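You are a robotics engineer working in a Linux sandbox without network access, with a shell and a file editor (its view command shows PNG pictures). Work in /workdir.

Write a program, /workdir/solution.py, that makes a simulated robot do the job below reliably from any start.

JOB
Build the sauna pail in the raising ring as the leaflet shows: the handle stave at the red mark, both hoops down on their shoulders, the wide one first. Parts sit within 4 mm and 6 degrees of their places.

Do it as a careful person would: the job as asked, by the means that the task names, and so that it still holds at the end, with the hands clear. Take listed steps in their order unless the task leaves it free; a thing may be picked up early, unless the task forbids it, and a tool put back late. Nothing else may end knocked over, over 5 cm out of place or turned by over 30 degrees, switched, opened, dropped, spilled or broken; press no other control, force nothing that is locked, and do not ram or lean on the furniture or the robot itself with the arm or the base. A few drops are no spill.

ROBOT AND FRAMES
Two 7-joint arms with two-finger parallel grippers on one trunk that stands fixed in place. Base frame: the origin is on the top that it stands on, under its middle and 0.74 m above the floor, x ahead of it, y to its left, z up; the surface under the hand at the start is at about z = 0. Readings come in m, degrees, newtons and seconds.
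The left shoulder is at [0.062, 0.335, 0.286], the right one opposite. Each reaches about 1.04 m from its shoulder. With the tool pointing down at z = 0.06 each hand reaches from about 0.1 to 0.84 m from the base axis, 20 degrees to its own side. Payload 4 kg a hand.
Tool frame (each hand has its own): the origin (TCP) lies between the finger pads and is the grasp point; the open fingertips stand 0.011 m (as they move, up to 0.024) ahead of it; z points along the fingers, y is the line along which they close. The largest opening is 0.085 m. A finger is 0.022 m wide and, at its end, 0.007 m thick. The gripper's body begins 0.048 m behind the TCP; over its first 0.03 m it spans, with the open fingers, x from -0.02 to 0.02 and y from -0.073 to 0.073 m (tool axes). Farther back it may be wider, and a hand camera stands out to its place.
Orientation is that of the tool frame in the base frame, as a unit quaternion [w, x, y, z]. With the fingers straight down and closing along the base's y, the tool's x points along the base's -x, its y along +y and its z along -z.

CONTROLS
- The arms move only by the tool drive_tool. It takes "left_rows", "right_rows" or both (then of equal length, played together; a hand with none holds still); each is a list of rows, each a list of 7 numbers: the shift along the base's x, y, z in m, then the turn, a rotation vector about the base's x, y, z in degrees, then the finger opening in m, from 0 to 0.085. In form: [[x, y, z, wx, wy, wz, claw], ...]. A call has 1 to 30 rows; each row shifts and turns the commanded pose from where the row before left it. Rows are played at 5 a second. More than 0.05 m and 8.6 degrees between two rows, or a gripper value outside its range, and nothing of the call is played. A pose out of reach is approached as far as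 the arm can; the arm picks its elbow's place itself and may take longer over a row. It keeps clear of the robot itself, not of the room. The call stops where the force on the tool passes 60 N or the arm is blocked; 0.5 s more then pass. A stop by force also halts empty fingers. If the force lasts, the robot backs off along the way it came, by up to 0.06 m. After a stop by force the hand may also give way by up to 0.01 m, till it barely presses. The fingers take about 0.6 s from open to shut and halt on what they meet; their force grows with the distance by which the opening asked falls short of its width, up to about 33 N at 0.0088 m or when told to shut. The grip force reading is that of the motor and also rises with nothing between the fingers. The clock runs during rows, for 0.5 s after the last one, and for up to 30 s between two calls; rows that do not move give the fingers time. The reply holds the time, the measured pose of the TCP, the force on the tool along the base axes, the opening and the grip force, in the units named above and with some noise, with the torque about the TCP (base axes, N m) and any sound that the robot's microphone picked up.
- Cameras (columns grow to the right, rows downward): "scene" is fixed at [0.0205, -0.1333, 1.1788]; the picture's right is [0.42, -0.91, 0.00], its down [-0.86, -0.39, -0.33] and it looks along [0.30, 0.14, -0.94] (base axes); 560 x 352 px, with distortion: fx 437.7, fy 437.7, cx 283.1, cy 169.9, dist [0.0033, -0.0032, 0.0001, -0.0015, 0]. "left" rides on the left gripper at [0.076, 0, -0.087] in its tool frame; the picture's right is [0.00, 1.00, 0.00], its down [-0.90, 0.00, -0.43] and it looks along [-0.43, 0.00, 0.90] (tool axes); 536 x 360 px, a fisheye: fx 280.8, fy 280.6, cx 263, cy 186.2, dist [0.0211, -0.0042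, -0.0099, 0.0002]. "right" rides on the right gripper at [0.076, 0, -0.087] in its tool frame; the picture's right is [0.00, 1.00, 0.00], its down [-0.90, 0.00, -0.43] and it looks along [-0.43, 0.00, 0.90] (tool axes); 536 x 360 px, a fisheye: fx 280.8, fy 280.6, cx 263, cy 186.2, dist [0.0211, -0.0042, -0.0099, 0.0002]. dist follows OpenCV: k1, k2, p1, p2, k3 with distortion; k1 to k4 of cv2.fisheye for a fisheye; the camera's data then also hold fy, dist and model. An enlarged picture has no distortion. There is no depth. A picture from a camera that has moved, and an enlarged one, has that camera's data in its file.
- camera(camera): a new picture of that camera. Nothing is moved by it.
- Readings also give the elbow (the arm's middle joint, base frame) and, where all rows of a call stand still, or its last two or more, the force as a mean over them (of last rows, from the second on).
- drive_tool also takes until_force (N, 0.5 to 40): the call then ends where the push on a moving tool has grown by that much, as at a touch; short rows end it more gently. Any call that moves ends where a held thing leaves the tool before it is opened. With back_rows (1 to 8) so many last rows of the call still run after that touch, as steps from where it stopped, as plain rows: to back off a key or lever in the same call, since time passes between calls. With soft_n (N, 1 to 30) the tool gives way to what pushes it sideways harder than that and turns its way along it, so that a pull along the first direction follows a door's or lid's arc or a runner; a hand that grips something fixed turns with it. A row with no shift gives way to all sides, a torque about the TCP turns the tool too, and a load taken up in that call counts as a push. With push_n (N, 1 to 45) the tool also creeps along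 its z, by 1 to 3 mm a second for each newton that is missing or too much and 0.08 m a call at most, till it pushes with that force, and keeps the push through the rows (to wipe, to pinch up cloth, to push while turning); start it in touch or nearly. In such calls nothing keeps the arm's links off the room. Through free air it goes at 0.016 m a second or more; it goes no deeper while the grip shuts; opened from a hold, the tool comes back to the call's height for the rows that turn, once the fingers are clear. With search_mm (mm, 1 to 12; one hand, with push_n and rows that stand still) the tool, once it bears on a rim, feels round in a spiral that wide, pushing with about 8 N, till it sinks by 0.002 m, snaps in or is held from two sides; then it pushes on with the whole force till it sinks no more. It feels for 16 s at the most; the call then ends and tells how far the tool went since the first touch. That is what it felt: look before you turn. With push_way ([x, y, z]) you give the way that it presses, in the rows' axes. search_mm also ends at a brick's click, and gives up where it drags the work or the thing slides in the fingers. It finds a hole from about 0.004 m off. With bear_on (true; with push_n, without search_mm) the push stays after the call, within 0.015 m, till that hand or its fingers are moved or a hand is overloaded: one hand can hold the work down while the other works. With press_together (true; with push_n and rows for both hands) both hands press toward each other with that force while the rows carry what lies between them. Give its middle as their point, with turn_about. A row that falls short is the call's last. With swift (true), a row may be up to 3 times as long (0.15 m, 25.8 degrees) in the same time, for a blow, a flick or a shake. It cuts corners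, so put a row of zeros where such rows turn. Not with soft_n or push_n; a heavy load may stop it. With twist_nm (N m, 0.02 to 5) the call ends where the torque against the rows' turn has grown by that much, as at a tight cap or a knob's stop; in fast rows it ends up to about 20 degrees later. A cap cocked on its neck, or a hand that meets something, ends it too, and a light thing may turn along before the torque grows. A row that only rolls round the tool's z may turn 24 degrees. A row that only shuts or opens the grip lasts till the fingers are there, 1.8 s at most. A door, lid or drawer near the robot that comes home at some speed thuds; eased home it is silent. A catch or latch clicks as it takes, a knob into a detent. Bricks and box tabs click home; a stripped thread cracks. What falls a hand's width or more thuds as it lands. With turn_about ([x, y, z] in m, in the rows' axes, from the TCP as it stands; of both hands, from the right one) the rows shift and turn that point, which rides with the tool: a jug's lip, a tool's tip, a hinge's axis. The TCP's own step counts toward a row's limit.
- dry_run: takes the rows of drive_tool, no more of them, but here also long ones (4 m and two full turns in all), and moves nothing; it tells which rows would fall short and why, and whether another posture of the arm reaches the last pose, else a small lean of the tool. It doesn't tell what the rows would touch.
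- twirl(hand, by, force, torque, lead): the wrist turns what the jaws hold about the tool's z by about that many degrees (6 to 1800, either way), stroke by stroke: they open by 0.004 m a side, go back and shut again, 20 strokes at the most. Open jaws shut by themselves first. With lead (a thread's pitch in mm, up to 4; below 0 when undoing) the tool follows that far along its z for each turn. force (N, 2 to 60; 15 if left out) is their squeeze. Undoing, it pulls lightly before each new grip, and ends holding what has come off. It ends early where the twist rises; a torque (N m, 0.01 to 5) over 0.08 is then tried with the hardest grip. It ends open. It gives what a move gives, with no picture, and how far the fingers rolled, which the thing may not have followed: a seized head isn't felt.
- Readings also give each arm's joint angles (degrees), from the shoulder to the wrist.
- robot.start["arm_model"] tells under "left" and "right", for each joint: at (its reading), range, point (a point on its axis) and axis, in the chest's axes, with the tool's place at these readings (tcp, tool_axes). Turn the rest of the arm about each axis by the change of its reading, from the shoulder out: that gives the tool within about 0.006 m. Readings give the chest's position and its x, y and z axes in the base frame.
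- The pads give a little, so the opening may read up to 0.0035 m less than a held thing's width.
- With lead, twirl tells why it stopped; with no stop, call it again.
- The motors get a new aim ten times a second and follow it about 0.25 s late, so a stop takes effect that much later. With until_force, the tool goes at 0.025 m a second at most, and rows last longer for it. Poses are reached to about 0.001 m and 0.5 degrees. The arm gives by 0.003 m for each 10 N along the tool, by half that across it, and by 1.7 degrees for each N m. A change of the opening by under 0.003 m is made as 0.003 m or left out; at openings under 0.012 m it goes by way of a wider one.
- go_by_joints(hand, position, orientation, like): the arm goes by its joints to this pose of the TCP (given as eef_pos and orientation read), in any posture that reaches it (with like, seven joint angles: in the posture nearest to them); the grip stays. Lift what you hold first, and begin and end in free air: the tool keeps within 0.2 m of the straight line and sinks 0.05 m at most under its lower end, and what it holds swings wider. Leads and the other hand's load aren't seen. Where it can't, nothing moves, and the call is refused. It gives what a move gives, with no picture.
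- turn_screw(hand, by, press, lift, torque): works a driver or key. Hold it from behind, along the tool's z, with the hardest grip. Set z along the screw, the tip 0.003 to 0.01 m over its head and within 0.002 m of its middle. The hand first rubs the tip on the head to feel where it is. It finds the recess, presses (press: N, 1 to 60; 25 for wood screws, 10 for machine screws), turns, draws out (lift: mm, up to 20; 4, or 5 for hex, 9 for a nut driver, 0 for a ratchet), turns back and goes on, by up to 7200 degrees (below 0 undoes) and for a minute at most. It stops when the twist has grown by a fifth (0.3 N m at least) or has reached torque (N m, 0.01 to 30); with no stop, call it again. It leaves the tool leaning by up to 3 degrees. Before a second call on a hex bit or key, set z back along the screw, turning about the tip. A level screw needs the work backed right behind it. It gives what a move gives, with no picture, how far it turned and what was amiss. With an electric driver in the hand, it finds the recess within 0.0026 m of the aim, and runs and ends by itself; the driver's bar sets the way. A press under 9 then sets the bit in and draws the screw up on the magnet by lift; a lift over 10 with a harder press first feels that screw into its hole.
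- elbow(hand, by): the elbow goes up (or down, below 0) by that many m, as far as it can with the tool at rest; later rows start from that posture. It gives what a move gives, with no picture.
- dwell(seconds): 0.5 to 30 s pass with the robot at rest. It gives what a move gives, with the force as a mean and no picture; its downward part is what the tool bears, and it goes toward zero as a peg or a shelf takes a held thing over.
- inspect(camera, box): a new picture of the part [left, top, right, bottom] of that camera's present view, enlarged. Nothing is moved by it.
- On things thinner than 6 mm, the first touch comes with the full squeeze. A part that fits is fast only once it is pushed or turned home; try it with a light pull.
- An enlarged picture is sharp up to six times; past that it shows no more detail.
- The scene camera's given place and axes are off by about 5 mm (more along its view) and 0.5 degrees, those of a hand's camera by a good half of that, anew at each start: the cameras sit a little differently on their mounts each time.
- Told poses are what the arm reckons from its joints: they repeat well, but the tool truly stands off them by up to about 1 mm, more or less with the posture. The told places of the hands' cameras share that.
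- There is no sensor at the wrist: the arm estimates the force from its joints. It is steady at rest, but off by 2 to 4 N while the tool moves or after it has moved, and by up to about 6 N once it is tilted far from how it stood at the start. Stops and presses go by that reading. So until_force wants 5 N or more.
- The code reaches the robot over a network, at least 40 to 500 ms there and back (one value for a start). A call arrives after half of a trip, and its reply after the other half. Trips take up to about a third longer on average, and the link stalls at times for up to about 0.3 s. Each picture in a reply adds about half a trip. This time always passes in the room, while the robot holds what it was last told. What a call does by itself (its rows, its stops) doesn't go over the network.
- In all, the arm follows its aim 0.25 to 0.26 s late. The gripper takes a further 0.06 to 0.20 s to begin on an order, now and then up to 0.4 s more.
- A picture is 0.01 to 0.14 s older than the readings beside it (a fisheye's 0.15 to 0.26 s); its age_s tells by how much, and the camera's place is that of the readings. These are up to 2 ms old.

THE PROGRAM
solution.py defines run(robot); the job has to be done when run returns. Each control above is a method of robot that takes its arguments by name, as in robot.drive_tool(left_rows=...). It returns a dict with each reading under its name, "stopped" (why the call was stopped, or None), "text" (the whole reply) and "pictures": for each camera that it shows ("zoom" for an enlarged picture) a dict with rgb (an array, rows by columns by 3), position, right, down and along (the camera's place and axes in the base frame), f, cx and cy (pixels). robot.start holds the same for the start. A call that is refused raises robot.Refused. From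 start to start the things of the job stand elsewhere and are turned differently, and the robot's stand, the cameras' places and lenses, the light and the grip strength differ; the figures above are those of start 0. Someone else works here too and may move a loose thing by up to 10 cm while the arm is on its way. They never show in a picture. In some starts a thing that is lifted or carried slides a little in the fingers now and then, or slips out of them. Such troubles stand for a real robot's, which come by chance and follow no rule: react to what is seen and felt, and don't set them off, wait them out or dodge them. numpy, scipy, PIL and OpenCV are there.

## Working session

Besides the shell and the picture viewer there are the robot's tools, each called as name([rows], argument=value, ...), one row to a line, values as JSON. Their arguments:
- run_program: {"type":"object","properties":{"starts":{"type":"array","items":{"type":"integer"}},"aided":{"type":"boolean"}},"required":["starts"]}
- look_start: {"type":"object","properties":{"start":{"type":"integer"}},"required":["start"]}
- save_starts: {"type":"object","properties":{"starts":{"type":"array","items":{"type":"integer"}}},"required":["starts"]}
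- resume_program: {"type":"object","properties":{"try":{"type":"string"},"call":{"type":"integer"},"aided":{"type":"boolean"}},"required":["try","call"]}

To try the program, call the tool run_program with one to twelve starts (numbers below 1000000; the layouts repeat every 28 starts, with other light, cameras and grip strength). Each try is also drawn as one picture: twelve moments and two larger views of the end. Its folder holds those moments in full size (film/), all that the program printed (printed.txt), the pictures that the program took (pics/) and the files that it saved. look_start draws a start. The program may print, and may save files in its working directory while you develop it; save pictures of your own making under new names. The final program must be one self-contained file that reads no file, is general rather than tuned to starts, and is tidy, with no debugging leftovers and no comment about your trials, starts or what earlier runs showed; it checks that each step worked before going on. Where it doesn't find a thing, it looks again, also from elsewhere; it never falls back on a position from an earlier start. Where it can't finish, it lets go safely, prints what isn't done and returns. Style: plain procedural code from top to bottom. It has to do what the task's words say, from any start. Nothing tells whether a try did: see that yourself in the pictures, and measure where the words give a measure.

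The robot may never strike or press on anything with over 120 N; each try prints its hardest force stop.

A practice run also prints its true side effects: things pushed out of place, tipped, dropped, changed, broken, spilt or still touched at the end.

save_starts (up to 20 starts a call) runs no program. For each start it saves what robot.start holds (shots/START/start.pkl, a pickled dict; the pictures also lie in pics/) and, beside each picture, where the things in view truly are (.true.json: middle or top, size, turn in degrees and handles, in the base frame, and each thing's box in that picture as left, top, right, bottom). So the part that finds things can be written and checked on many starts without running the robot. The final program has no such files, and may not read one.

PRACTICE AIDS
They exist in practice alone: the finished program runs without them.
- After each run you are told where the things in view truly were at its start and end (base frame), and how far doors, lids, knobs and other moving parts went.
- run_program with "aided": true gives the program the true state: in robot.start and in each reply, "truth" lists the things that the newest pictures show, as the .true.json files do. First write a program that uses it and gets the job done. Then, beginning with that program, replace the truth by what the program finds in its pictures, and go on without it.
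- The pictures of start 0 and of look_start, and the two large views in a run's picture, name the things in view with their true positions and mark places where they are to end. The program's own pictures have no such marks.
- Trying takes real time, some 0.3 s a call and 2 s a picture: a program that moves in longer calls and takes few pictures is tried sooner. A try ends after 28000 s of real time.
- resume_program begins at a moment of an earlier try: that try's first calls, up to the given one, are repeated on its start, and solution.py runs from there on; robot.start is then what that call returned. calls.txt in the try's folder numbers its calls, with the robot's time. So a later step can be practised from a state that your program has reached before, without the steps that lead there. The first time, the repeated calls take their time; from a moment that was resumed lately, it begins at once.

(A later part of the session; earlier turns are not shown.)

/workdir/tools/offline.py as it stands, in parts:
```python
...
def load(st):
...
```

```bash
cd /workdir && cat src/60_shapes.py src/65_spot.py
```

```text
# ---------------------------------------------------------------- the parts' shapes
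# A stave's frame has z along its inner face from foot to top, and x pointing out of the pail.
# A hoop's frame lies in its middle, with z along its axis.

FREE = (0.01, 0.01, 0.01, 0.3, 0.3, 0.3)
LEVEL = (0.01, 0.01, 1e-5, 1e-5, 1e-5, 0.3)


def solid(pieces, boxes, mix):
    """A shape from the corners of its convex pieces: their planes, and points along its edges.

    Each edge point comes with its tangent and its two faces' normals. The boxes stand in for the
    shape in clearances, and mix is the blend of colour channels in which it outshines the table."""
    planes, edges = [], []
    for corners in pieces:
        hull = ConvexHull(corners)
        planes.append(np.unique(hull.equations.round(7), axis=0))
        for face, k in np.argwhere(hull.neighbors > np.arange(len(hull.neighbors))[:, None]):
            normals = hull.equations[[face, hull.neighbors[face, k]], :3]
            a, b = corners[np.delete(hull.simplices[face], k)]
            count = int(np.linalg.norm(b - a) / 0.003 + 0.3) * int(normals[0] @ normals[1] < 0.999)
            edges += [[a + (b - a) * (n + 0.5) / count, unit(b - a), *normals] for n in range(count)]
    edges = np.array(edges)
    touched = sum((edges[:, 0] @ p[:, :3].T + p[:, 3]).max(1) < 0.0001 for p in planes)
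    centres = [placed(T, combinations(*[np.linspace(-h, h, int(h / 0.007 + 1.5)) for h in np.maximum(half - 0.005, 0)]).T)
               for T, half in boxes]
    return SimpleNamespace(planes=planes, edges=edges[touched < 2], corners=np.vstack(pieces), boxes=boxes,
                           balls=np.insert(np.vstack(centres), 3, 0.006, axis=1), mix=np.array(mix))


def body_section(z, radius, inset=0.0):
    """Corners of a stave's cross-section, in millimetres from the pail's axis and its foot."""
    inner, half = 65.3 - 0.07 * z, np.pi / STAVES
    corners = [(inner, side * (inner * np.tan(half) - 0.1 - inset), z) for side in (1, -1)]
    return corners + [(radius * np.cos(a), radius * np.sin(a), z)
                      for a in np.linspace(-1, 1, 5) * (half - (0.1 + inset) / radius)]


def neck_section(z, half_width):
    inner = 57.2 - 0.04 * (z - 115)
    return [(inner + depth, side * half_width * flare, z) for depth, flare in ((0, 1), (7.6, 1.14)) for side in (1, -1)]


def stave_shape(handle):
    pieces = [body_section(0, 74.4, 2.0) + body_section(3.5, 76.5) + body_section(30, 76.5),
              body_section(30, 74.4) + body_section(84, 71.7),
              body_section(84, 69.2) + body_section(112, 67.5) + body_section(115, 65.3, 0.8)]
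    boxes = [(shift(0.001, 0, -0.0155), np.array([0.0065, 0.0208, 0.042])),
             (shift(-0.0005, 0, 0.042), np.array([0.005, 0.0178, 0.0155]))]
    if handle:
        pieces.append(neck_section(115, 14) + neck_section(172.5, 14.2) + neck_section(182.5, 11.5)
                      + neck_section(187.3, 6.3))
        boxes.append((shift(-0.0005, 0, 0.094), np.array([0.005, 0.0152, 0.0365])))
    return solid([placed(inverse(SEATED), np.array(piece) / 1000) for piece in pieces], boxes, [0.2, 0.3, 0.5])


def hoop_shape(radius, height):
    section = [(r, 0, z) for r in (radius - HOOP_WALL, radius) for z in (-height / 2, height / 2)]
    corners = placed(turn("z", np.linspace(0, 360, 33)), section)
    boxes = [(turn("z", angle) @ shift(radius - 0.001), np.array([0.0025, radius * 0.2, height / 2]))
             for angle in np.arange(0, 360, 22.5)]
    return solid(np.concatenate([corners[:-1], corners[1:]], 1), boxes, [0.9, 0, -0.9])


def rack_shape(slots):
    """A rack of two rails and the bars between its slots, with its frame on the table."""
    length = 0.023 * slots - 0.004
    spans = [((0.0225, 0.032), (-length, length)), ((-0.032, -0.0225), (-length, length))]
    spans += [((-0.0225, 0.0225), np.clip([y - 0.016, y + 0.016], -length, length))
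              for y in 0.046 * (np.arange(slots + 1) - slots / 2)]
    return solid([np.array([(x, y, z) for x in xs for y in ys for z in (0, RACK_TOP)]) for xs, ys in spans],
                 [(shift(z=RACK_TOP / 2), np.array([0.032, length, RACK_TOP / 2]))], [0, 0, 0])


def boxes_of(parts):
    return [(part.pose @ where, half) for part in parts for where, half in part.shape.boxes]


# ---------------------------------------------------------------- fitting shapes to pictures

def entry(shape, eye, points):
    """At what share of the way to each point the line of sight enters the shape (its own frame)."""
    first = np.full(len(points), np.inf)
    for planes in shape.planes:
        rate = planes[:, :3] @ (points - eye).T
        at = -(planes[:, :3] @ eye + planes[:, 3] + 0.00005)[:, None] / np.where(rate == 0, 1e-12, rate)
        enter, leave = np.where(rate < 0, at, 0).max(0), np.where(rate < 0, np.inf, at).min(0)
        first = np.where(enter < leave, np.minimum(first, enter), first)
    return first


def shown_edges(pic, shape, T, hiders):
    """The edges that show in a picture: rows of point, tangent and outward way; and which are outline."""
    eye, edges = placed(inverse(T), pic.eye[:3, 3]), shape.edges
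    front = (edges[:, 2:] * unit(eye - edges[:, :1])).sum(-1)
    rim = front[:, 0] * front[:, 1] < 0
    sharp = (front.min(1) > 0.15) & ((edges[:, 2] * edges[:, 3]).sum(1) < 0.6)
    edges, rim = edges[rim | sharp], rim[rim | sharp]
    met, points = entry(shape, eye, edges[:, 0]), placed(T, edges[:, 0])
    shown = (met > 1) & in_view(pic, points) & ~behind(pic.eye[:3, 3], points, hiders)
    rows = np.stack([edges[:, 0], edges[:, 1], edges[:, 2] + edges[:, 3]], 1)
    return rows[shown], (rim & np.isinf(met))[shown]


def align(pics, shape, guess, reaches, hiders=(), slack=FREE):
    """Draws a shape's pose to the edges within reach in the pictures; returns it with the share met.

    Slack tells how far it may have shifted along, and turned about, each of its own axes."""
    stiffness, moved = np.diag((0.001 / np.array(slack))**2), np.zeros(6)
    for reach in reaches:
        rates, errors, weights = [np.zeros((0, 6))], [[]], [[]]
        for pic in pics:
            edges, outline = shown_edges(pic, shape, guess, hiders)
            if len(edges):
                points, spin = placed(guess, edges[:, 0]), guess[:3, :3]
                found = find_edges(pic, points, edges[:, 1] @ spin.T, edges[:, 2] @ spin.T,
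                                   np.outer(outline & (reach > 0.0025), shape.mix), reach)
                error = misfit(pic, points, found)
                slope = np.stack([misfit(pic, points + 1e-5 * way, found) - error for way in spin.T], 1) / 1e-5
                rates.append(np.c_[slope, np.cross(edges[:, 0], slope)])
                errors.append(error)
                weights.append(np.clip(found[2] / 0.1, 0, 1) * np.where(outline | (reach < 0.0025), 1, 0.2))
        rates, errors, weights = np.vstack(rates), np.concatenate(errors), np.concatenate(weights)
        step = np.zeros(6)
        for _ in range(4):
            trust = rates.T * weights / (1 + ((errors + rates @ step) / (0.4 * reach))**2)
            step = -np.linalg.solve(trust @ rates + stiffness, trust @ errors + stiffness @ moved)
        guess, moved = guess @ nudge(step), moved + step
    return guess, np.sum(weights * np.exp(-((errors + rates @ step) / (0.5 * reach))**2)) / (len(errors) + 20)


def fit(pics, shape, guesses, hiders=(), finest=0.001, tries=6):
    """The best alignment from any of the guesses, shaken a few times out of false matches."""
    reaches = [r for r in (0.006, 0.004, 0.003, 0.002, 0.0015) if r > finest] + [finest]
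    fits = [align(pics, shape, guess, reaches, hiders) for guess in guesses]
    for k in range(tries):
        fits.sort(key=lambda result: -result[1])
        if fits[0][1] < 0.2:
            break
        second = k % 3 == 1 and len(fits) > 1
        jolt = nudge(S.random.normal(0, [0.0025, 0.0007, 0.002, 0.01, 0.03, 0.07]))
        fits[second] = max(fits[second], align(pics, shape, fits[second][0] @ jolt, reaches[2:], hiders),
                           key=lambda result: result[1])
    return max(fits, key=lambda result: result[1])
# ---------------------------------------------------------------- surveying the table

def tints(pics, mix, height, low, high, cell):
    """For each picture, a plan of a blend of log colours against the table's; NaN where not shown."""
    plans = []
    for pic in pics:
        plan, shown = plan_view(pic, height, low, high, cell)
        table = np.median(np.log(pic.rgb[::5, ::5] + 0.02) @ mix)
        plans.append(np.where(shown, np.log(plan + 0.02) @ np.float32(mix) - table, np.nan))
    return np.array(plans, np.float32)


def mean_plan(plans):
    return np.nansum(plans, 0) / np.maximum(np.isfinite(plans).sum(0), 1.5)


def least_plan(plans):
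    return np.nan_to_num(np.fmin.reduce(plans))


def locate(zones, size, headings, low, cell, least):
    """Scores and level poses of a pattern: zones(x, y) lists plans with a weight and a mask each."""
    x, y = (np.indices([2 * int(size / cell) + 1] * 2) - int(size / cell)) * cell
    scores, poses = [], []
    for T in turn("z", headings):
        score = sum(cv2.filter2D(plan, -1, weight * mask / mask.sum(), borderType=cv2.BORDER_CONSTANT)
                    for plan, weight, mask in zones(x * T[0, 0] + y * T[1, 0], x * T[0, 1] + y * T[1, 1]))
        peaks = (score > least) & (score == cv2.dilate(score, np.ones((9, 9))))
        scores.append(score[peaks])
        poses.append(shift(*(low + cell * np.argwhere(peaks)).T) @ T)
    return np.concatenate(scores), np.concatenate(poses)


def best_apart(scores, poses, distance):
    """The poses from the best score down, without near repeats."""
    kept, order = [], np.argsort(-scores)
    while len(order):
        kept.append(poses[order[0]])
        near = np.linalg.norm(poses[order, :2, 3] - kept[-1][:2, 3], axis=1) < distance
        order = order[~(near & (np.abs(poses[order, :3, 2] @ kept[-1][:3, 2]) > 0.9))]
    return kept


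def spot_leaflet(pics, low, high):
    """Boxes round the leaflet, a white board that leans back from its foot; none if not seen."""
    plans = tints(pics, [-1, 0, 1], 0.0, low, high, 0.004).clip(0, 0.4)
    white, always_white = mean_plan(plans), least_plan(plans)

    def zones(x, y):
        board = (x > 0) & (x < 0.02) & (np.abs(y) < 0.21)
        return [(white, 1, board), (white, -1, (x < 0) & (x > -0.05) & (np.abs(y) < 0.21)),
                (always_white, -0.3, (x > 0) & (x < 0.1) & (np.abs(np.abs(y) - 0.22) < 0.01)),
                (always_white, 0.3, (x > 0) & (x < 0.1) & (np.abs(np.abs(y) - 0.2) < 0.01))]

    feet = best_apart(*locate(zones, 0.25, np.arange(-45.0, 45.0, 1.5), low, 0.004, 0.15), 1.0)
    return [box for foot in feet[:1]
            for box in ((foot @ turn("y", 30) @ shift(0.03, 0, 0.153), np.array([0.032, 0.213, 0.155])),
                        (foot @ shift(0.14, 0, 0.1), np.array([0.06, 0.213, 0.1])))]


def rack_guesses(pics, rack, low, high, covers):
    """Rough poses of dark blocks with a row of darker slots, of this rack's size."""
    cell, length = 0.002, rack.corners[:, 1].max()
    plans = tints(pics, [0, 1, 0], RACK_TOP, low, high, cell).clip(-1.5, 0.0)
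    dark, pale = least_plan(plans), -least_plan(-plans)
    x, y = np.indices(dark.shape) * cell + low[:, None, None]
    dark[inside(np.c_[x.ravel(), y.ravel(), np.full(x.size, 0.033)], covers, 0.003).reshape(x.shape)] = -0.6
    dark[np.hypot(x - S.ring[0, 3], y - S.ring[1, 3]) < RING_OUTER + 0.015] = 0.0

    def zones(x, y):
        body = (np.abs(x) < 0.032) & (np.abs(y) < length)
        slot = body & (np.abs(x) < 0.0225) & (np.abs((y + length + 0.004) % 0.046 - 0.023) < 0.007)
        return [(pale, 0.5, (np.abs(x) < 0.038) & (np.abs(y) < length + 0.012) & ~body), (dark, -1, slot),
                (dark.clip(-1.5, -0.6) - dark.clip(-0.6, 0), 1, body & ~slot)]

    return best_apart(*locate(zones, 0.155, np.arange(-90.0, 90.0, 4.0), low, cell, -0.1), 0.03)


def hoop_guesses(pics, hoop, low, high):
    """Rough poses of copper-red rings of this hoop's size on the table."""
    radius, _, half_height = hoop.corners.max(0)
    red = mean_plan(tints(pics, [1, 0, -1], half_height, low, high, 0.002)).clip(-0.2, 0.6)

    def zones(x, y):
        off = np.abs(np.hypot(x, y) - radius + 0.001)
        return [(red, 1, off < 0.003), (red, -1, (off > 0.007) & (off < 0.013))]

    return [T @ shift(z=half_height) for T in best_apart(*locate(zones, 0.095, [0.0], low, 0.002, 0.05), 0.03)]


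def lying_guesses(pics, low, high):
    """Rough poses of pale boards of a stave's size that lie or lean within these bounds."""
    cell, rise, border = 0.003, 0.008, 24
    low, high = low - border * cell, high + border * cell
    slopes, pale = [], []
    for height in 0.01 + rise * np.arange(10):
        plans = tints(pics, [0, 0, 1], height, low, high, cell)
        slope = np.stack(np.gradient(ndimage.gaussian_filter(plans, (0, 0.7, 0.7)), axis=(1, 2)), -1)
        slopes.append(mean_plan(slope / np.sqrt((slope**2).sum(-1, keepdims=True) + 0.08**2)))
        pale.append(mean_plan(plans))
    slopes, pale = np.array(slopes, np.float32).reshape(-1, 2), np.array(pale, np.float32)
    likely = ndimage.uniform_filter(pale[:6], (1, 7, 7)).max(0) > 0.05
    cells = np.argwhere(likely[border:-border, border:-border]) + border
    strides = np.array([pale.shape[2], 1, pale[0].size])
    along, across = np.outer(np.linspace(-1, 1, 7), [0, 0, 0.048]), np.outer([-1, 0, 1], [0, 0.011, 0])
    sides = [(along + [0, 0.0195 * s, 0], (0, s, 0)) for s in (1, -1)]
    sides += [(across + [0, 0, 0.057 * s], (0, 0, s)) for s in (1, -1)]

    def spots(points):
        steps = np.round((points - [0, 0, 0.01]) / [cell, cell, rise]).astype(int)
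        return (steps @ strides)[:, None] + cells @ strides[:2]

    scores, poses = [], []
    for height, pitch, roll in ((0.01, 0, 0), (0.02, 0, 0), (0.035, 0, 0), (0.022, 0, 40), (0.019, 10, 0),
                                (0.035, 10, 0), (0.028, 19, 0), (0.043, 20, 0), (0.036, 28, 0), (0.043, 37, 0)):
        headings = turn("z", np.arange(0, 360 if pitch or roll else 180, 7.5))
        for T in shift(z=height) @ headings @ turn("y", 90 - pitch) @ turn("z", roll):
            falls = [-slopes[spots(placed(T, points))].mean(0) @ unit(T[:2, :3] @ out) for points, out in sides]
            inside = np.minimum(pale.ravel()[spots(placed(T, along))], 0.3).mean(0)
            score = np.array([0.25, 0.25, 0.15, 0.15]) @ falls + 0.2 * np.minimum(*falls[:2]) + inside - 0.3
            scores.append(score[score > 0.35])
            poses.append(shift(*(low + cell * cells[score > 0.35]).T, -0.004) @ T)
    return best_apart(np.concatenate(scores), np.concatenate(poses), 0.025)


def standing_guesses(pics, low, high):
    """Rough poses of staves whose pale tops show at a stave's height within these bounds."""
    plans = tints(pics, [0, 0, 1], 0.119, low, high, 0.002)
    top = least_plan(plans).clip(-0.2, 0.5) * (np.isfinite(plans).sum(0) > 1)

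    def zones(x, y):
        return [(top, 1, (np.abs(x) < 0.003) & (np.abs(y) < 0.015)),
                (top, -0.9, (np.abs(np.abs(x) - 0.0095) < 0.0025) & (np.abs(y) < 0.02))]

    found = locate(zones, 0.025, np.arange(0.0, 180.0, 15.0), low, 0.002, 0.17)
    return [T @ shift(z=0.119 - HALF_LENGTH) for T in best_apart(*found, 0.02)]


def inside(points, boxes, margin=0.0):
    """Which points lie within the boxes."""
    return box_gap(np.c_[points, np.zeros(len(points))][:, None], boxes) < margin


def identify(pics, guess, hiders, finest):
    """The stave, plain or with the handle and any way round, that best fits the pictures near a guess."""
    guesses = guess @ TURNED_OVER
    if abs(guess[2, 2]) > 0.9:
        guesses = guesses @ turn("y", -LEAN)
    T, share = fit(pics, S.plain, guesses, hiders, finest)
    stave = SimpleNamespace(shape=S.plain, pose=T, share=share)
    if not S.seated:
        T, share = fit(pics, S.handle, T @ TURNED_OVER, hiders, finest)
        if share > 0.85 * stave.share:
            return SimpleNamespace(shape=S.handle, pose=T, share=share)
    return stave


def spot_staves(pics, low, high, known, finest):
    """The staves that show within the bounds, other than what fills the known boxes."""
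    staves, spine = [], np.outer(np.linspace(-1, 1, 9), [0, 0, 0.045])
    for guesses in (standing_guesses(pics, low, high), lying_guesses(pics, low, high)):
        misses = 0
        for guess in guesses:
            taken = known + boxes_of(staves)
            if misses < 4 and inside(placed(guess, spine), taken, 0.002).mean() < 0.4:
                stave = identify(pics, guess, taken, finest)
                lowest = placed(stave.pose, stave.shape.corners)[:, 2].min()
                if stave.share > 0.4 and -0.005 < lowest < 0.05 and inside(placed(stave.pose, spine), taken).mean() < 0.3:
                    staves.append(stave)
                else:
                    misses += 1
    return staves


def spot_hoops(pics, low, high):
    """Finds the hoops that are not yet on the pail; a ring that suits both goes to the better fit."""
    covers, found = boxes_of(S.loose + S.seated) + S.leaflet, []
    for hoop in S.hoops[S.hoops_on:]:
        hoop.pose = None
        found += [(*align(pics, hoop.shape, guess, (0.005, 0.003, 0.002), covers, LEVEL), hoop)
                  for guess in hoop_guesses(pics, hoop.shape, low, high)[:4]]
    taken = [S.ring]
    for T, share, hoop in sorted(found, key=lambda result: -result[1]):
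        if share > 0.2 and hoop.pose is None and all(apart(T, other)[0] > 0.05 for other in taken):
            hoop.pose = T
            taken.append(T)


def survey():
    """Looks over each half of the table from three sides and notes all that is on it."""
    pics, centre = {}, S.ring[:2, 3]
    for hand in HANDS:
        park(OTHER[hand])
        middle, first = placed(S.ring, [0, 0.3 * SIDE[hand], 0]), 50 * S.surveys
        views = [look(hand, middle, upward([[22], [12]], side + np.array([0, -25, 25])), 0.62, 0.36, np.arange(6) / 2)
                 for side in (first, first + 120, first + 240)]
        pics[hand] = [pic for pic in views if pic]
    everything = pics["left"] + pics["right"]
    S.surveys += 1
    if S.surveys == 1 and calibrate(S.ring_pics + everything) > 0.0007:
        raise Setback("the cameras do not agree on where the ring is")
    S.leaflet = spot_leaflet(everything, centre - [0, 0.45], centre + [0.45, 0.45]) or S.leaflet
    S.loose = []
    for hand, slots in zip(HANDS, (6, 5)):
        low = np.array([-0.04, centre[1] - 0.32 + 0.29 * SIDE[hand]])
        high = np.array([centre[0] + 0.4, low[1] + 0.64])
        S.loose += spot_staves(pics[hand], low, high, not_staves() + boxes_of(S.loose), 0.002)
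        if hand not in S.racks:
            rack, covers = rack_shape(slots), boxes_of(S.loose)
            for guess in rack_guesses(pics[hand], rack, low, high, covers)[:1]:
                S.racks[hand] = SimpleNamespace(
                    shape=rack, pose=align(pics[hand], rack, guess, (0.004, 0.003, 0.002), covers, LEVEL)[0])
    spot_hoops(everything, np.array([0, centre[1] - 0.62]), centre + [0.43, 0.62])


def close_views(hand, target, points, hiders, radius=0.14):
    """Two pictures of the points from directions well apart, hidden as little as can be."""
    directions = upward([[12], [22], [32]], np.arange(0.0, 360.0, 30.0))
    costs = np.array([4 * behind(target + 0.34 * way, points, hiders).mean() for way in directions])
    costs, pics = costs + np.repeat([0.2, 0, 0.3], 12), []
    for _ in range(4):
        pic = look(hand, target, directions, 0.34, radius, costs)
        if pic is None:
            break
        if in_view(pic, points).mean() > 0.6:
            pics.append(pic)
        if len(pics) == 2:
            return pics
        costs = costs + np.maximum(0, 35 - np.degrees(np.arccos(np.minimum(1, directions @ unit(pic.eye[:3, 3] - target))))) / 5
    raise Setback(f"the {hand} camera gets no clear view of {np.round(target, 2)}")


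def study(hand, stave):
    """Measures a stave and its neighbours from close by; returns the pictures."""
    park(OTHER[hand])
    points = placed(stave.pose, stave.shape.balls[:, :3])
    middle, others = points.mean(0), [other for other in S.loose if other is not stave]
    pics = close_views(hand, middle, points, not_staves() + boxes_of(others))
    for one in [stave] + [other for other in others if np.linalg.norm(other.pose[:3, 3] - middle) < 0.12]:
        hiders = not_staves() + boxes_of([other for other in S.loose if other is not one])
        seen = identify(pics, one.pose, hiders, 0.001)
        if seen.share > 0.35:
            vars(one).update(vars(seen))
        elif one is stave:
            raise Setback("a stave is not where it was seen")
    S.loose += spot_staves(pics, middle[:2] - 0.09, middle[:2] + 0.09, not_staves() + boxes_of(S.loose), 0.001)
    return pics
```

```bash
cd /workdir && cat src/70_take.py src/75_seat.py src/90_run.py tools/offline.py tmp/t_plan.py
```

```text
# ---------------------------------------------------------------- taking and holding parts
# A hold is a tool pose in a part's frame; a part's grip is the inverse: its pose in the tool frame.

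PINCH_OPENING = 0.026


def top_holds(shape):
    """Holds that pinch a stave's top between its faces, upright or tilted towards an edge."""
    tilt, flip = combinations([0, 11, -11, 17, -17], [90, -90])
    middle = shift(z=shape.corners[:, 2].max() - 0.011)
    return middle @ turn("x", 180 + tilt) @ turn("z", flip) @ shift(z=0.012 - finger_reach(0.01)), np.abs(tilt) / 40


def side_holds(stave):
    """Holds across a stave, with their openings and costs; its top is left free if it can be."""
    top = stave.shape.corners[:, 2].max()
    along, roll, pitch, flip, gap, bite = combinations(
        np.arange(-0.048, top - 0.005, 0.008), [r + d for r in (0, 90, 180, 270) for d in (-24, -12, 0, 12, 24)],
        [45, 60, 75, 90, 105, 120, 135], [0, 180], [0.009, 0.005, 0.002], [0.008, 0.003])
    holds = shift(z=along) @ turn("z", roll) @ turn("y", pitch) @ turn("z", flip)
    ways = stave.pose[2, :3] @ holds[:, :3, :3]
    broad = np.interp(along, [-0.017, -0.016, 0.037, 0.038, 0.068, 0.069], [0.043, 0.0415, 0.0405, 0.039, 0.038, 0.032])
    width = np.hypot(broad * np.cos(np.radians(roll)), 0.013 * np.sin(np.radians(roll)))
    floor = 0.0012 + 0.011 * np.abs(ways[:, 0]) + (width / 2 + 0.007) * np.abs(ways[:, 1])
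    bite = np.minimum(bite, ((stave.pose @ holds)[:, 2, 3] - floor) / np.maximum(-ways[:, 2], 0.1))
    costs = (2.5 * (1 + ways[:, 2]) + np.abs((roll + 45) % 90 - 45) / 15 + np.abs(along + 0.07 - top) * 25
             + 0.5 * np.maximum(0, 0.005 - bite) / 0.002 + 0.001 / gap + 3 * (along > top - 0.048))
    keep = (ways[:, 2] < -0.55) & (bite > -0.002)
    holds = holds @ shift(z=bite - finger_reach(width))
    return holds[keep], (width + 2 * gap)[keep].round(3), costs[keep]


def ways_down(tools, opening_height):
    """For tool poses: the poses to hover at, to come down to, and to close at (n, 3, 4, 4)."""
    near = tools @ shift(z=-0.035)
    return np.stack([shift(z=np.maximum(opening_height - near[:, 2, 3], 0.03)) @ near, near, tools], 1)


def tool_gaps(tools, openings, boxes):
    """Clearance of the open gripper from the boxes at tool poses and on its way to them."""
    gaps = np.ones(len(tools))
    for opening in np.unique(openings):
        for back, up in ((0, 0), (0.015, 0), (0.035, 0), (0.035, 0.035), (0.035, 0.07), (0, 0.04)):
            some = (openings == opening) & (gaps > -0.002)
            if some.any():
                balls = moved_balls(shift(z=up) @ tools[some] @ shift(z=-back), hand_balls(opening))
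                gaps[some] = np.minimum(gaps[some], box_gap(balls, boxes))
                gaps[some] = np.minimum(gaps[some], np.where((balls[:, :, 2] - balls[:, :, 3]).min(1) < -0.001, -1, 1))
    return gaps


def plan_take(part, hand, holds, openings, costs, least_gap):
    """The cheapest of the holds that this hand can get to with that much room, or None."""
    tools = part.pose @ holds
    gaps = tool_gaps(tools, openings, clutter(part))
    costs = costs + 200 * np.maximum(0, 0.006 - gaps) + S.random.normal(0, 0.05 + 0.1 * min(S.setbacks, 5), len(costs))
    order = [k for k in np.argsort(costs) if gaps[k] > least_gap]
    for some in (order[:40], order[40::len(order) // 150 + 1]):
        best = choose(hand, ways_down(tools[some], 0.175), costs[some], hand_balls(0.06), clutter(),
                      parked_arm(OTHER[hand]), 0.1)
        if best:
            k = some[best[0]]
            return SimpleNamespace(hand=hand, hold=holds[k], opening=openings[k], posture=best[1][0], cost=best[2])
    return None


def covers(part):
    """The loose parts that lie over this one."""
    lifted = moved_balls(shift(z=np.arange(0.008, 0.06, 0.008)) @ part.pose, part.shape.balls - [0, 0, 0, 0.003])
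    return [other for other in S.loose + S.hoops[S.hoops_on:] if other is not part and other.pose is not None
            and box_gap(lifted, boxes_of([other])).min() < 0]


def take(part, plan, pics):
    """Takes a part as planned, after a last look from just above it, and lifts it."""
    hand = plan.hand
    park(OTHER[hand])
    travel(hand, plan.posture)
    set_fingers(hand, plan.opening)
    pic = snap(hand, placed(part.pose, part.shape.balls[:, :3]).mean(0), 0.11)
    hiders = boxes_of([other for other in S.loose + S.seated if other is not part])
    T, _ = align(pics + [pic], part.shape, part.pose, (0.002, 0.0015, 0.001), hiders)
    if align([pic], part.shape, T, (0.002, 0.0015), hiders, (0.001,) * 3 + (0.02,) * 3)[1] < 0.3:
        raise Setback("a part was moved while the hand came for it")
    tool = shift(*(T[:2, 3] - part.pose[:2, 3])) @ part.pose @ plan.hold
    part.pose = T
    for goal in ways_down(tool[None], 0.175)[0, 1:]:
        feel_to(hand, goal)
    set_fingers(hand, 0.0)
    part.grip, S.held[hand] = inverse(S.tool[hand]) @ part.pose, part
    S.loose = [other for other in S.loose if other is not part]
    lowest = placed(part.pose, part.shape.corners)[:, 2].min()
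    feel_to(hand, shift(z=0.035) @ S.tool[hand], 25)
    if drive(hand, shift(z=0.115 - lowest) @ S.tool[hand]):
        raise Setback(f"the {hand} hand was stopped while lifting")


def check_grip(hand, pics, turned=False):
    """Measures how the hand holds its part, which may have slid between the fingers."""
    part = S.held[hand]
    expected = S.tool[hand] @ part.grip
    T, share = fit(pics, part.shape, expected @ TURNED_OVER[:4 if turned else 1], tries=4)
    if share < 0.5:
        slides = nudge(S.random.normal(0, [0.007, 0.001, 0.007, 0.03, 0.2, 0.15], (16, 6)))
        T, share = fit(pics, part.shape, [T, *(S.tool[hand] @ slides @ part.grip)])
    if share < 0.33:
        raise Setback(f"the {hand} hand does not hold its part as it should")
    part.grip = inverse(S.tool[hand]) @ T
    return apart(T, expected)


def held_middle(hand):
    part = S.held[hand]
    return placed(S.tool[hand] @ part.grip, part.shape.balls[:, :3]).mean(0)


def let_go(hand, opening, back=0.04):
    """Opens the fingers and draws them off."""
    set_fingers(hand, min(opening, OPEN))
    S.held[hand] = None
    feel_to(hand, S.tool[hand] @ shift(z=-back), 20)


def rise(hand):
    """Lifts the hand and its load straight up out of the layer in which the parts stand."""
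    balls = moved_balls(S.tool[hand], carried_balls(hand))
    lowest = (balls[:, 2] - balls[:, 3]).min()
    if lowest < 0.14:
        drive(hand, shift(z=0.15 - lowest) @ S.tool[hand], 0.005, until_force=30)


def put_down(hand):
    """Sets the held part down on a free patch of the table."""
    part, hold = S.held[hand], inverse(S.held[hand].grip)
    rests = np.array([inverse(SEATED) @ SEATED, turn("x", 180), turn("y", 90), turn("y", -90), turn("x", 90), turn("x", -90)])
    rests[0] = turn("y", -LEAN * (part.shape in (S.plain, S.handle)))
    rest = min(rests, key=lambda T: (T @ hold)[2, 2])
    tips = moved_balls(rest @ hold, carried_balls(hand))
    rest = shift(z=-min(placed(rest, part.shape.corners)[:, 2].min(), (tips[:, 2] - 0.6 * tips[:, 3]).min())) @ rest
    x, y, angle = combinations(np.arange(-0.16, 0.33, 0.03), np.arange(-0.52, 0.53, 0.04), np.arange(0, 360, 30))
    places = S.ring @ shift(x, y) @ turn("z", angle) @ rest
    room = box_gap(moved_balls(places, part.shape.balls), clutter())
    keep = np.flatnonzero((room > 0.012) & (places[:, 0, 3] > 0.14))
    opening = min(S.width[hand] + 0.018, OPEN)
    keep = keep[tool_gaps(places[keep] @ hold, np.full(len(keep), opening), clutter()) > 0.008]
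    costs = 60 * np.maximum(0, 0.035 - room) + 2 * np.linalg.norm(places[:, :2, 3] - S.tool[hand][:2, 3], axis=1)
    keep = keep[np.argsort(costs[keep])[:300]]
    tools = places[keep] @ hold
    best = choose(hand, np.stack([shift(z=0.15) @ tools, tools], 1), costs[keep], carried_balls(hand), clutter(),
                  standing_arm(OTHER[hand]), 0.1)
    if best is None:
        raise Setback("no free patch to put a part down on")
    travel(hand, best[1][0])
    drive(hand, tools[best[0]], 0.005, until_force=7)
    part.pose = S.tool[hand] @ part.grip
    let_go(hand, opening)
    rise(hand)


# ---------------------------------------------------------------- standing the staves in the ring

def way_in(slot):
    """A stave's poses over and outside of its place, beside its neighbours, between them, and home."""
    steps = shift([0.03, 0.014, -0.0003, -0.0003], 0, GROOVE_FLOOR + np.array([0.14, 0.033, 0.03, 0]))
    return S.ring @ turn("z", slot * SECTOR) @ steps @ SEATED


def plan_seat(hand, hold, start=None):
    """The postures in which this hand, with this hold, stands a stave in the next place, or None."""
    tools = way_in(len(S.seated)) @ hold
    along = np.array([tools[0] + share * (tools[1] - tools[0]) for share in (0, 0.3, 0.6)] + list(tools[1:]))
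    gap = min(box_gap(moved_balls(along, hand_balls(0.011)), clutter()).min(),
              tool_gaps(tools[3:], np.array([PINCH_OPENING]), clutter())[0])
    if gap < 0.0:
        return None
    return choose(hand, tools[None], [200 * max(0, 0.004 - gap)], hand_balls(PINCH_OPENING), clutter(),
                  parked_arm(OTHER[hand]), 0.1, start)


def seating_holds(hand, shape):
    """The top holds with which this hand can stand a stave in the next place, and their costs."""
    holds, costs = top_holds(shape)
    plans = [plan_seat(hand, hold, S.parked[hand]) for hold in holds]
    costs = costs + [plan[2] if plan else np.inf for plan in plans]
    return holds[np.isfinite(costs)], costs[np.isfinite(costs)]


def plan_stave(stave, hands, least_gap):
    """How to take a stave: by its top if it stands and can go straight in, else across it."""
    plans = []
    if stave.pose[2, 2] > 0.9:
        for hand in hands:
            holds, costs = seating_holds(hand, stave.shape)
            plans.append(plan_take(stave, hand, holds, np.full(len(holds), PINCH_OPENING), costs, least_gap))
    direct = any(plans)
    if not direct:
        plans = [plan_take(stave, hand, *side_holds(stave), least_gap) for hand in hands]
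    plan = min(filter(None, plans), key=lambda plan: plan.cost, default=None)
    if plan:
        plan.direct = direct
    return plan


def plan_handover(giver, taker):
    """The taker's hold and both arms' postures for passing the stave over free table, or None."""
    stave = S.held[giver]
    given = inverse(stave.grip)
    holds, costs = seating_holds(taker, stave.shape)
    giving = moved_balls(given, hand_balls(S.width[giver] + 0.016))
    gaps = np.min([ball_gap(moved_balls(holds @ shift(z=-back), hand_balls(0.036)), giving) for back in (0, 0.03)], 0)
    costs = costs + 100 * np.maximum(0, 0.012 - gaps)
    for k in [k for k in np.argsort(costs) if gaps[k] > 0.003][:4]:
        spots = S.random.uniform([0.25, -0.35, 0.2], [0.48, 0.35, 0.3], (20000, 3))
        places = pose(Rotation.random(len(spots), S.random).as_matrix(), spots)
        gives, takes = places @ given, places @ holds[k]
        keep = ((gives[:, 2, 2] < -0.3) & (takes[:, 2, 2] < -0.3) & (np.abs(spots[:, 1] - S.ring[1, 3]) > 0.17)
                & ((takes - gives)[:, 1, 2] * SIDE[giver] > 0.5))
        gives, takes = gives[keep][:300], takes[keep][:300]
        total = 3 * gives[:, 2, 3]
        for hand, tools in ((giver, gives), (taker, takes)):
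            index, joints, strain = postures(hand, tools)
            least = np.full(len(tools), np.inf)
            np.minimum.at(least, index, strain + effort(S.joints[hand], joints))
            total = total + least
        for n in np.argsort(total)[:20]:
            give = choose(giver, (gives[n] @ shift(z=[-0.07, 0]))[None], [0], carried_balls(giver), obstacles(),
                          standing_arm(taker))
            if give:
                other = np.concatenate(whole_arm(giver, give[1][1:], hand_balls(S.width[giver])), 1)[0]
                receive = choose(taker, (takes[n] @ shift(z=[-0.08, 0]))[None], [0], hand_balls(0.036), obstacles(),
                                 other[other[:, 3] > 0.021])
                if receive:
                    return holds[k], give[1][1], receive[1][0]
    return None


def hand_over(giver):
    """Passes the stave to the other hand, which takes it by its top; returns whether it could."""
    taker, stave = OTHER[giver], S.held[giver]
    for _ in range(3):
        park(taker)
        plan = plan_handover(giver, taker) if len(seating_holds(taker, stave.shape)[0]) else None
        if plan is None:
            return False
        hold, giving, taking = plan
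        travel(giver, giving)
        set_fingers(taker, 0.036)
        travel(taker, taking)
        distance, angle = check_grip(giver, [snap(hand, held_middle(giver), 0.1) for hand in HANDS], True)
        if distance < 0.01 and angle < 10:
            break
    else:
        return False
    goal = S.tool[giver] @ stave.grip @ hold
    feel_to(taker, goal @ shift(z=-0.04))
    feel_to(taker, goal, 10)
    set_fingers(taker, 0.0)
    if not 0.004 < S.width[taker] < 0.016:
        let_go(taker, 0.036, 0.08)
        raise Setback(f"the {taker} hand did not get hold of the stave's top")
    stave.grip, S.held[taker] = inverse(S.tool[taker]) @ S.tool[giver] @ stave.grip, stave
    let_go(giver, S.width[giver] + 0.02, 0.07)
    return True


def watch(hand):
    """Pictures of the held part from the hand's own camera and, face on, from the other hand's."""
    target, face = held_middle(hand), S.tool[hand][:3, 1]
    directions = upward([[40], [52], [64]], np.arange(0.0, 360.0, 20.0))
    eyes = target + 0.3 * directions
    body = moved_balls(S.tool[hand], hand_balls(S.width[hand]))
    sight = np.insert(np.linspace(target + 0.04 * directions, eyes, 12, axis=1), 3, 0.0, axis=2)
    costs = 3 * (1 - np.abs(directions @ face)) + 100 * np.maximum(0, 0.015 - ball_gap(sight, body))
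    side_view = look(OTHER[hand], target, directions, 0.3, 0.13, costs)
    return [snap(hand, target, 0.1)] + [side_view] * (side_view is not None)


def seat(hand):
    """Stands the held stave in the next place of the ring and checks that it stands there."""
    stave, way = S.held[hand], way_in(len(S.seated))
    for attempt in range(3):
        plan = plan_seat(hand, inverse(stave.grip))
        if plan is None:
            raise Setback("the stave cannot go in as it is held")
        if attempt == 0:
            park(OTHER[hand])
            travel(hand, plan[1][0])
        check_grip(hand, watch(hand))
        tools = way @ inverse(stave.grip)
        for goal in (tools[1], tools[2], shift(z=-0.002) @ tools[3]):
            if drive(hand, goal, 0.004, until_force=10):
                break
        short = (S.tool[hand] @ stave.grip)[2, 3] - way[3, 2, 3]
        if short < 0.002:
            break
        for goal in tools[2::-1]:
            if goal[2, 3] > S.tool[hand][2, 3] - 0.004:
                feel_to(hand, goal, 25)
    else:
        raise Setback("the stave does not go down into the groove")
    let_go(hand, PINCH_OPENING)
    drive(hand, shift(z=0.05) @ S.tool[hand])
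    stave.pose = way[3]
    pics = [snap(side, stave.pose[:3, 3], 0.12) for side in HANDS]
    if not stands(stave, len(S.seated), pics):
        raise Setback("the stave does not stand in its place")
    S.seated.append(stave)


def stands(stave, slot, pics):
    """Whether the pictures show the stave upright in that place."""
    place = way_in(slot)[3]
    others = boxes_of([other for other in S.seated if other is not stave])
    T, share = fit(pics, stave.shape, [place], others + [(S.ring, np.array([0.09, 0.09, RING_TOP]))], tries=2)
    distance, angle = apart(T, place)
    return share > 0.3 and distance < 0.0035 and angle < 5


def in_the_way(slot):
    """The loose staves that lie where the next stave has to come down."""
    way = way_in(slot)
    balls = moved_balls(np.linspace(way[1:], way[0], 6).reshape(-1, 4, 4), S.plain.balls)
    return [stave for stave in S.loose if box_gap(balls, boxes_of([stave])).min() < 0.004]


def next_stave():
    """Picks the stave to take next, with a plan: what is in the way first, then from the ring out."""
    wanted = [stave for stave in S.loose if S.seated or stave.shape is S.handle]
    if not wanted:
        raise Setback("no stave for the next place is to be seen")
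    wanted = in_the_way(len(S.seated)) or sorted(wanted, key=lambda stave: (
        min(apart(stave.pose, S.ring)[0], 0.2) - 0.03 * (stave.pose[2, 2] > 0.9)))
    near = sorted([stave for stave in S.loose if apart(stave.pose, wanted[0].pose)[0] < 0.16],
                  key=lambda stave: apart(stave.pose, wanted[0].pose)[0])
    for staves, least_gap in ((wanted, 0.003), (wanted, 0.0005), (near, 0.0005)):
        for stave in staves:
            plan = None if covers(stave) else plan_stave(stave, HANDS, least_gap)
            if plan:
                return stave, plan
    raise Setback("no stave can be taken as they lie")


def add_stave():
    """Stands one more stave in the ring, or else moves one out of the way."""
    stave, plan = next_stave()
    pics = study(plan.hand, stave)
    plan = None if covers(stave) else plan_stave(stave, [plan.hand], 0.0)
    if plan is None:
        return
    hand = plan.hand
    take(stave, plan, pics)
    if S.width[hand] < 0.004:
        raise Setback(f"the {hand} hand came up empty")
    check_grip(hand, [snap(hand, held_middle(hand), 0.1)])
    fits = (stave.shape is S.handle) == (not S.seated) and not in_the_way(len(S.seated))
    if fits and plan.direct:
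        seat(hand)
    elif fits and hand_over(hand):
        seat(OTHER[hand])
    else:
        put_down(hand)
        S.loose.append(stave)


# ---------------------------------------------------------------- the job

def begin(robot):
    S.robot, S.random = robot, np.random.default_rng(0)
    S.arms = {hand: arm_model(hand) for hand in HANDS}
    S.zeros = {hand: np.zeros(7) for hand in HANDS}
    S.mount_error = {hand: np.eye(4) for hand in HANDS}
    S.claw, S.held = dict.fromkeys(HANDS, OPEN), dict.fromkeys(HANDS)
    S.tool, S.joints, S.width, S.force, S.parked, S.racks = {}, {}, {}, {}, {}, {}
    note(robot.start)
    S.mount = {hand: inverse(pose(np.transpose(robot.start["arm_model"][hand]["tool_axes"]), robot.start[hand + "_eef_pos"]))
               @ camera_pose(robot.start["pictures"][hand]) for hand in HANDS}
    S.plain, S.handle = stave_shape(False), stave_shape(True)
    S.hoops = [SimpleNamespace(shape=hoop_shape(*size), pose=None) for size in ((0.0772, 0.022), (0.0721, 0.014))]
    S.loose, S.seated, S.leaflet = [], [], []
    S.hoops_on = S.surveys = S.setbacks = 0


def free_hands():
    """Gets both hands up and empty, setting down what they hold."""
    for hand in HANDS:
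        if S.held[hand] is None and S.width[hand] < 0.02:
            set_fingers(hand, PINCH_OPENING)
        rise(hand)
    for hand in HANDS:
        if S.held[hand] is not None:
            if S.width[hand] < 0.003 and S.held[hand].shape in (S.plain, S.handle):
                S.held[hand] = None
            else:
                park(OTHER[hand])
                put_down(hand)


def run(robot):
    begin(robot)
    find_ring()
    survey()
    build()


def build():
    while len(S.seated) < STAVES and S.setbacks < 4:
        try:
            add_stave()
        except Setback as setback:
            print("Setback:", setback)
            S.setbacks += 1
            free_hands()
            survey()
import pickle,glob,sys,os
os.chdir('/workdir')
for f in sorted(glob.glob('src/*.py')): exec(compile(open(f).read(),f,'exec'))
np.set_printoptions(precision=4,suppress=True,linewidth=170)
def load(st):
    D=pickle.load(open(f'data/{st}.pkl','rb'))
    S.robot=SimpleNamespace(start=D['start']); S.mount_error={h:np.eye(4) for h in HANDS}; S.random=np.random.default_rng(0)
    S.zeros={h:np.zeros(7) for h in HANDS}; S.tool={};S.joints={};S.width={};S.force={}
    S.arms={h:arm_model(h) for h in HANDS}; note(D['start'])
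    c=f'data/{st}.cal'; dv=lambda l:develop(l['hand'],l['raw'],l['joints'][l['hand']],l['balls'])
    if os.path.exists(c): S.ring,S.mount_error,S.zeros=pickle.load(open(c,'rb'))
    else:
        pics=[dv(l) for l in D['log'] if l['tag'] in('ring','survey')]; t0=time.time()
        S.ring=spot_ring(pics[0]); print('cal',st,round(calibrate(pics)*1000,2),S.ring[:2,3],heading(S.ring).round(2),round(time.time()-t0,1)); pickle.dump((S.ring,S.mount_error,S.zeros),open(c,'wb'))
    P={}
    for l in D['log']: P.setdefault(l['tag'],[]).append(dv(l))
    return P,D['truth']
def show(pic,mask=True):
    im=np.clip(pic.rgb*170,0,255).astype(np.uint8)
    if mask: im[pic.robot<9]=(im[pic.robot<9]*[0.6,0.6,1]+[0,0,0]).astype(np.uint8)
    return np.ascontiguousarray(im)
def grid(ims,cols,out='tmp/a.png',scale=1):
    h=max(i.shape[0] for i in ims);w=max(i.shape[1] for i in ims)
    ims=[np.pad(i if i.ndim==3 else np.dstack([i]*3),((0,h-i.shape[0]),(0,w-i.shape[1]),(0,0))) for i in ims]
    while len(ims)%cols: ims.append(ims[0]*0)
    M=np.vstack([np.hstack(ims[i:i+cols]) for i in range(0,len(ims),cols)])
    if scale!=1: M=cv2.resize(M,None,fx=scale,fy=scale,interpolation=cv2.INTER_AREA)
    cv2.imwrite(out,M[...,::-1])
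STARTS=[0,1,2,4,5,7,9,10,12,13]
def overlay(pic,items,scale=1,hiders=()):
    im=show(pic,False)
    if scale!=1: im=cv2.resize(im,None,fx=scale,fy=scale,interpolation=cv2.INTER_CUBIC)
    for shape,T in items:
        e,o=shown_edges(pic,shape,T,hiders)
        for uv,oo in zip((project(pic,placed(T,e[:,0]))+0.5)*scale-0.5,o):
            cv2.circle(im,tuple(np.round(uv).astype(int)),1 if scale>1 else 0,(0,0,255) if oo else (255,0,0),-1)
    return im
def crop(im,pic,point,half,scale=1):
    c=(project(pic,np.asarray(point))*scale).astype(int); im=np.pad(im,((half,half),(half,half),(0,0)))
    c=np.clip(c,0,im.shape[0]-2*half)
    return im[c[1]:c[1]+2*half,c[0]:c[0]+2*half]
exec(open('tools/offline.py').read())
def setup(st):
    P,truth=load(st); keep=dict(ring=S.ring,zeros=S.zeros,mount_error=S.mount_error)
    begin(S.robot); vars(S).update(keep)
    c=f'data/{st}.world'
    for h in HANDS:
        poses=shift(0.36,0.5*SIDE[h],0.45)@turn("z",np.arange(0.0,360.0,30.0))@turn("y",180)
        S.parked[h]=choose(h,poses[:,None],np.zeros(12),hand_balls(OPEN),[],mast_balls())[1][0]; S.joints[h]=S.parked[h]
    if os.path.exists(c):
        W=pickle.load(open(c,'rb')); vars(S).update(W)
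    else:
        it=iter(P['survey']); g=globals(); old=g['look'],g['park']; g['look']=lambda *a:next(it); g['park']=lambda h:None; S.surveys=1
        survey(); g['look'],g['park']=old
        pickle.dump({k:getattr(S,k) for k in 'loose hoops racks leaflet plain handle'.split()},open(c,'wb'))
    return P,truth
if __name__=='__main__' and len(sys.argv)>1:
  for st in STARTS[int(sys.argv[1])::2]:
    P,truth=setup(st); C=np.array([t['centre'] for t in truth[:11]])
    print(st,len(S.loose),[None if h.pose is None else (h.pose[:2,3]-truth[11+k]['centre'][:2]).round(3) for k,h in enumerate(S.hoops)])
    for it in range(14):
        if len(S.seated)==11 or not S.loose: break
        t0=time.time()
        try: stave,plan=next_stave()
        except Setback as e: print('  ',e,[s.pose[:3,3].round(2) for s in S.loose]); break
        t1=time.time(); k=np.linalg.norm(C-stave.pose[:3,3],axis=1).argmin(); h=plan.hand; T=stave.pose@plan.hold
        gap=tool_gaps(T[None],np.array([plan.opening]),clutter(stave))[0]
        S.loose=[s for s in S.loose if s is not stave]; stave.grip=inverse(plan.hold); S.held[h]=stave; S.width[h]=0.04; S.joints[h]=plan.posture
        ok=(stave.shape is S.handle)==(not S.seated) and not in_the_way(len(S.seated))
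        ho=ok and (plan.direct or plan_handover(h,OTHER[h]) is not None)
        print('   slot',len(S.seated),'#%d'%k,h[0],'direct' if plan.direct else 's=%.3f'%placed(plan.hold,[0,0,0.02])[2],'tilt %.0f gap %.1f cost %.1f'%(np.degrees(np.arccos(-T[2,2])),min(gap,0.02)*1000,plan.cost),'OK' if ho else 'ASIDE' if not ok else 'NO HANDOVER','%.1f+%.1fs'%(t1-t0,time.time()-t1))
        S.held[h]=None; S.joints[h]=S.parked[h]
        if ho or ok: stave.pose=way_in(len(S.seated))[3]; S.seated.append(stave)
```

```bash
cd /workdir && ls; ls tries* 2>/dev/null | tail -20; d=$(ls -d tries/*/ 2>/dev/null | tail -1); echo $d; ls $d $d/pics | head -60; head -20 $d/calls.txt; cat tmp/drv_collect.py; df -h . | tail -1
```

```text
data
devlib.py
pics
runs
shots
solution.py
src
start0
tmp
tools

import pickle
def carried_balls(hand): return hand_balls(S.claw[hand])
def obstacles():
    if S.leaflet is None: return [(shift(0.5,0,0.0),np.array([1.0,1.5,RAIL_TOP-0.01]))]
    return [(shift(0.5,0,0.0),np.array([1.0,1.5,0.125])),S.leaflet,(S.ring@shift(0,0.7,0),np.array([1,0.16,RAIL_TOP])),(S.ring@shift(0.6,0,0),np.array([0.17,1,RAIL_TOP]))]
def park(hand):
    side=1 if hand=='left' else -1
    poses=shift(0.36,0.5*side,0.45)@turn('z',np.arange(0,360,30.))@turn('y',180)
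    b=choose(hand,poses[:,None],np.zeros(12),carried_balls(hand),obstacles(),standing_arm(OTHER[hand]))
    travel(hand,b[1][0])
def begin(robot):
    S.robot=robot; S.arms={h:arm_model(h) for h in HANDS}; S.tool={};S.joints={};S.width={};S.force={};S.aim={}
    S.claw={h:OPEN for h in HANDS}; S.random=np.random.default_rng(0); S.leaflet=None
    note(robot.start)
    S.mount={};S.mount_error={h:np.eye(4) for h in HANDS}
    for h in HANDS:
        m=robot.start['arm_model'][h]
        S.mount[h]=inverse(pose(np.array(m['tool_axes']).T,robot.start[h+'_eef_pos']))@camera_pose(robot.start['pictures'][h])
LOG=[];TAG=['ring']
_develop=develop
def develop(hand,raw,balls):
    LOG.append(dict(tag=TAG[0],hand=hand,raw=raw,balls=balls,tool=dict(S.tool),joints=dict(S.joints))); return _develop(hand,raw,balls)
def run(robot):
    begin(robot); t0=time.time()

    try:
        find_ring()
        print('ring',S.ring[:3,3],np.degrees(np.arctan2(S.ring[1,0],S.ring[0,0])),{h:difference(np.eye(4),S.mount_error[h]).round(4) for h in HANDS},time.time()-t0)
        truth=robot.start['truth']
        lf=[t for t in truth if t['name']=='leaflet'][0]
        S.leaflet=(shift(*lf['centre'])@turn('z',lf['yaw']),np.array(lf['size'])/2)
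        for hand in HANDS:
            side=1 if hand=='left' else -1
            park(OTHER[hand]); TAG[0]='survey'
            for hd in (0,120,240):
                look(hand,placed(S.ring,[0,0.3*side,0]),upward([[22],[12]],[hd,hd-25,hd+25]),0.62,0.36,np.arange(6)*0.5)
            for k,t in enumerate(truth):
                if 'leaflet' not in t['name'] and (t['centre'][1]-S.ring[1,3])*side>0 and (t['tilt'] not in (0,95) or k%3==0 or t['centre'][2]==0.058):
                    TAG[0]='close%d'%k; c=np.array(t['centre'])
                    hds=np.arange(0,360,30.)
                    p=look(hand,c,upward([[8],[20],[30]],hds),0.3,0.115,np.repeat([0,0.5,1],12))
                    if p is None: print('no view',t); continue
                    d=upward([[15],[25],[35]],hds); ang=np.degrees(np.arccos(d@unit(p.eye[:3,3]-c)))
                    look(hand,c,d,0.3,0.115,np.abs(ang-32)/6)
    except Setback as e: print('SETBACK',e)
    print('time',time.time()-t0,len(LOG))
    pickle.dump(dict(log=LOG,truth=robot.start['truth'],start={k:v for k,v in robot.start.items()}),open('data.pkl','wb'))
/dev/vda        252G  2.3G   79G   3% /ls: cannot access '/pics': No such file or directory
head: cannot open '/calls.txt' for reading: No such file or directory
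```

View /workdir/start0/pics/000_scene.png

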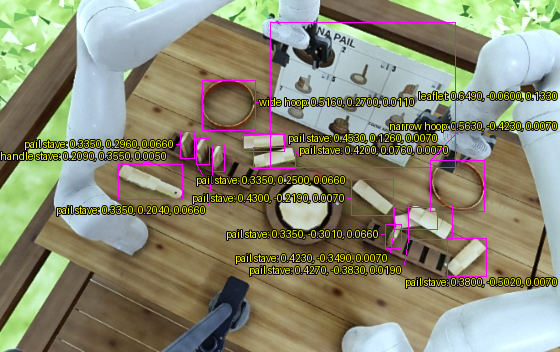

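```bash
cd /workdir && ls runs | tail; d=runs/$(ls -t runs | head -1); echo $d; ls $d; ls $d/pics | head -12; head -20 $d/calls.txt; du -sh $d; cat $d/pics/$(ls $d/pics | grep json | sed -n 8p) | head -c 900; python3 -c "
import pickle
D=pickle.load(open('data/0.pkl','rb'));print(D['log'][0]['raw'].keys(),D['log'][0]['raw']['rgb'].shape,D['start'].keys());print(D['truth'][0], D['truth'][11:])"
```

```text
006_start0
007_start1
007_start10
007_start12
007_start13
007_start2
007_start4
007_start5
007_start7
007_start9
runs/007_start5
calls.txt
data.pkl
film
film.png
pics
printed.txt
solution.py
000_left.json
000_left.png
000_right.json
000_right.png
000_scene.json
000_scene.png
004_zoom.json
004_zoom.png
007_zoom.json
007_zoom.png
010_zoom.json
010_zoom.png
1 3.0 s go_by_joints
2 10.7 s go_by_joints
3 11.1 s inspect
4 16.5 s go_by_joints
5 16.9 s inspect
6 21.5 s go_by_joints
7 22.0 s inspect
8 30.4 s go_by_joints
9 30.9 s inspect
10 34.6 s go_by_joints
11 35.1 s inspect
12 38.0 s go_by_joints
13 45.4 s go_by_joints
14 52.9 s go_by_joints
15 53.3 s inspect
16 58.1 s go_by_joints
17 58.6 s inspect
18 61.5 s go_by_joints
19 64.1 s go_by_joints
20 64.5 s inspect
46M	runs/007_start5
{"position": [0.3841, -0.1983, 0.4457], "right": [-0.0111, 0.974, 0.2263], "down": [0.9916, 0.0398, -0.123], "along": [-0.1287, 0.2231, -0.9663], "f": 973.2, "cx": 267.8, "cy": 414.7, "age_s": 0.225}dict_keys(['position', 'right', 'down', 'along', 'f', 'cx', 'cy', 'age_s', 'rgb']) (536, 536, 3) dict_keys(['stopped', 'text', 'clock', 'left_eef_pos', 'left_orientation', 'left_contact_force', 'left_wrist_torque', 'left_grip_width', 'left_finger_force', 'left_joint angles', 'left_elbow', 'right_eef_pos', 'right_orientation', 'right_contact_force', 'right_wrist_torque', 'right_grip_width', 'right_finger_force',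 'right_joint angles', 'right_elbow', 'chest position', 'chest axes', 'truth', 'pictures', 'arm_model'])
{'name': 'handle stave', 'centre': [0.209, 0.355, 0.005], 'size': [0.021, 0.043, 0.187], 'yaw': 124.0, 'tilt': 95, 'foot_top_z': [-0.014, 0.024]} [{'name': 'wide hoop', 'centre': [0.516, 0.27, 0.011], 'size': [0.157, 0.155, 0.022], 'yaw': 8.0, 'tilt': 0, 'foot_top_z': [0.0, 0.022]}, {'name': 'narrow hoop', 'centre': [0.563, -0.423, 0.007], 'size': [0.147, 0.145, 0.014], 'yaw': 91.0, 'tilt': 0, 'foot_top_z': [0.0, 0.014]}, {'name': 'leaflet', 'centre': [0.649, -0.06, 0.133], 'size': [0.42, 0.193, 0.265], 'yaw': -90.0, 'tilt': 0, 'foot_top_z': [0.0, 0.265]}]
```

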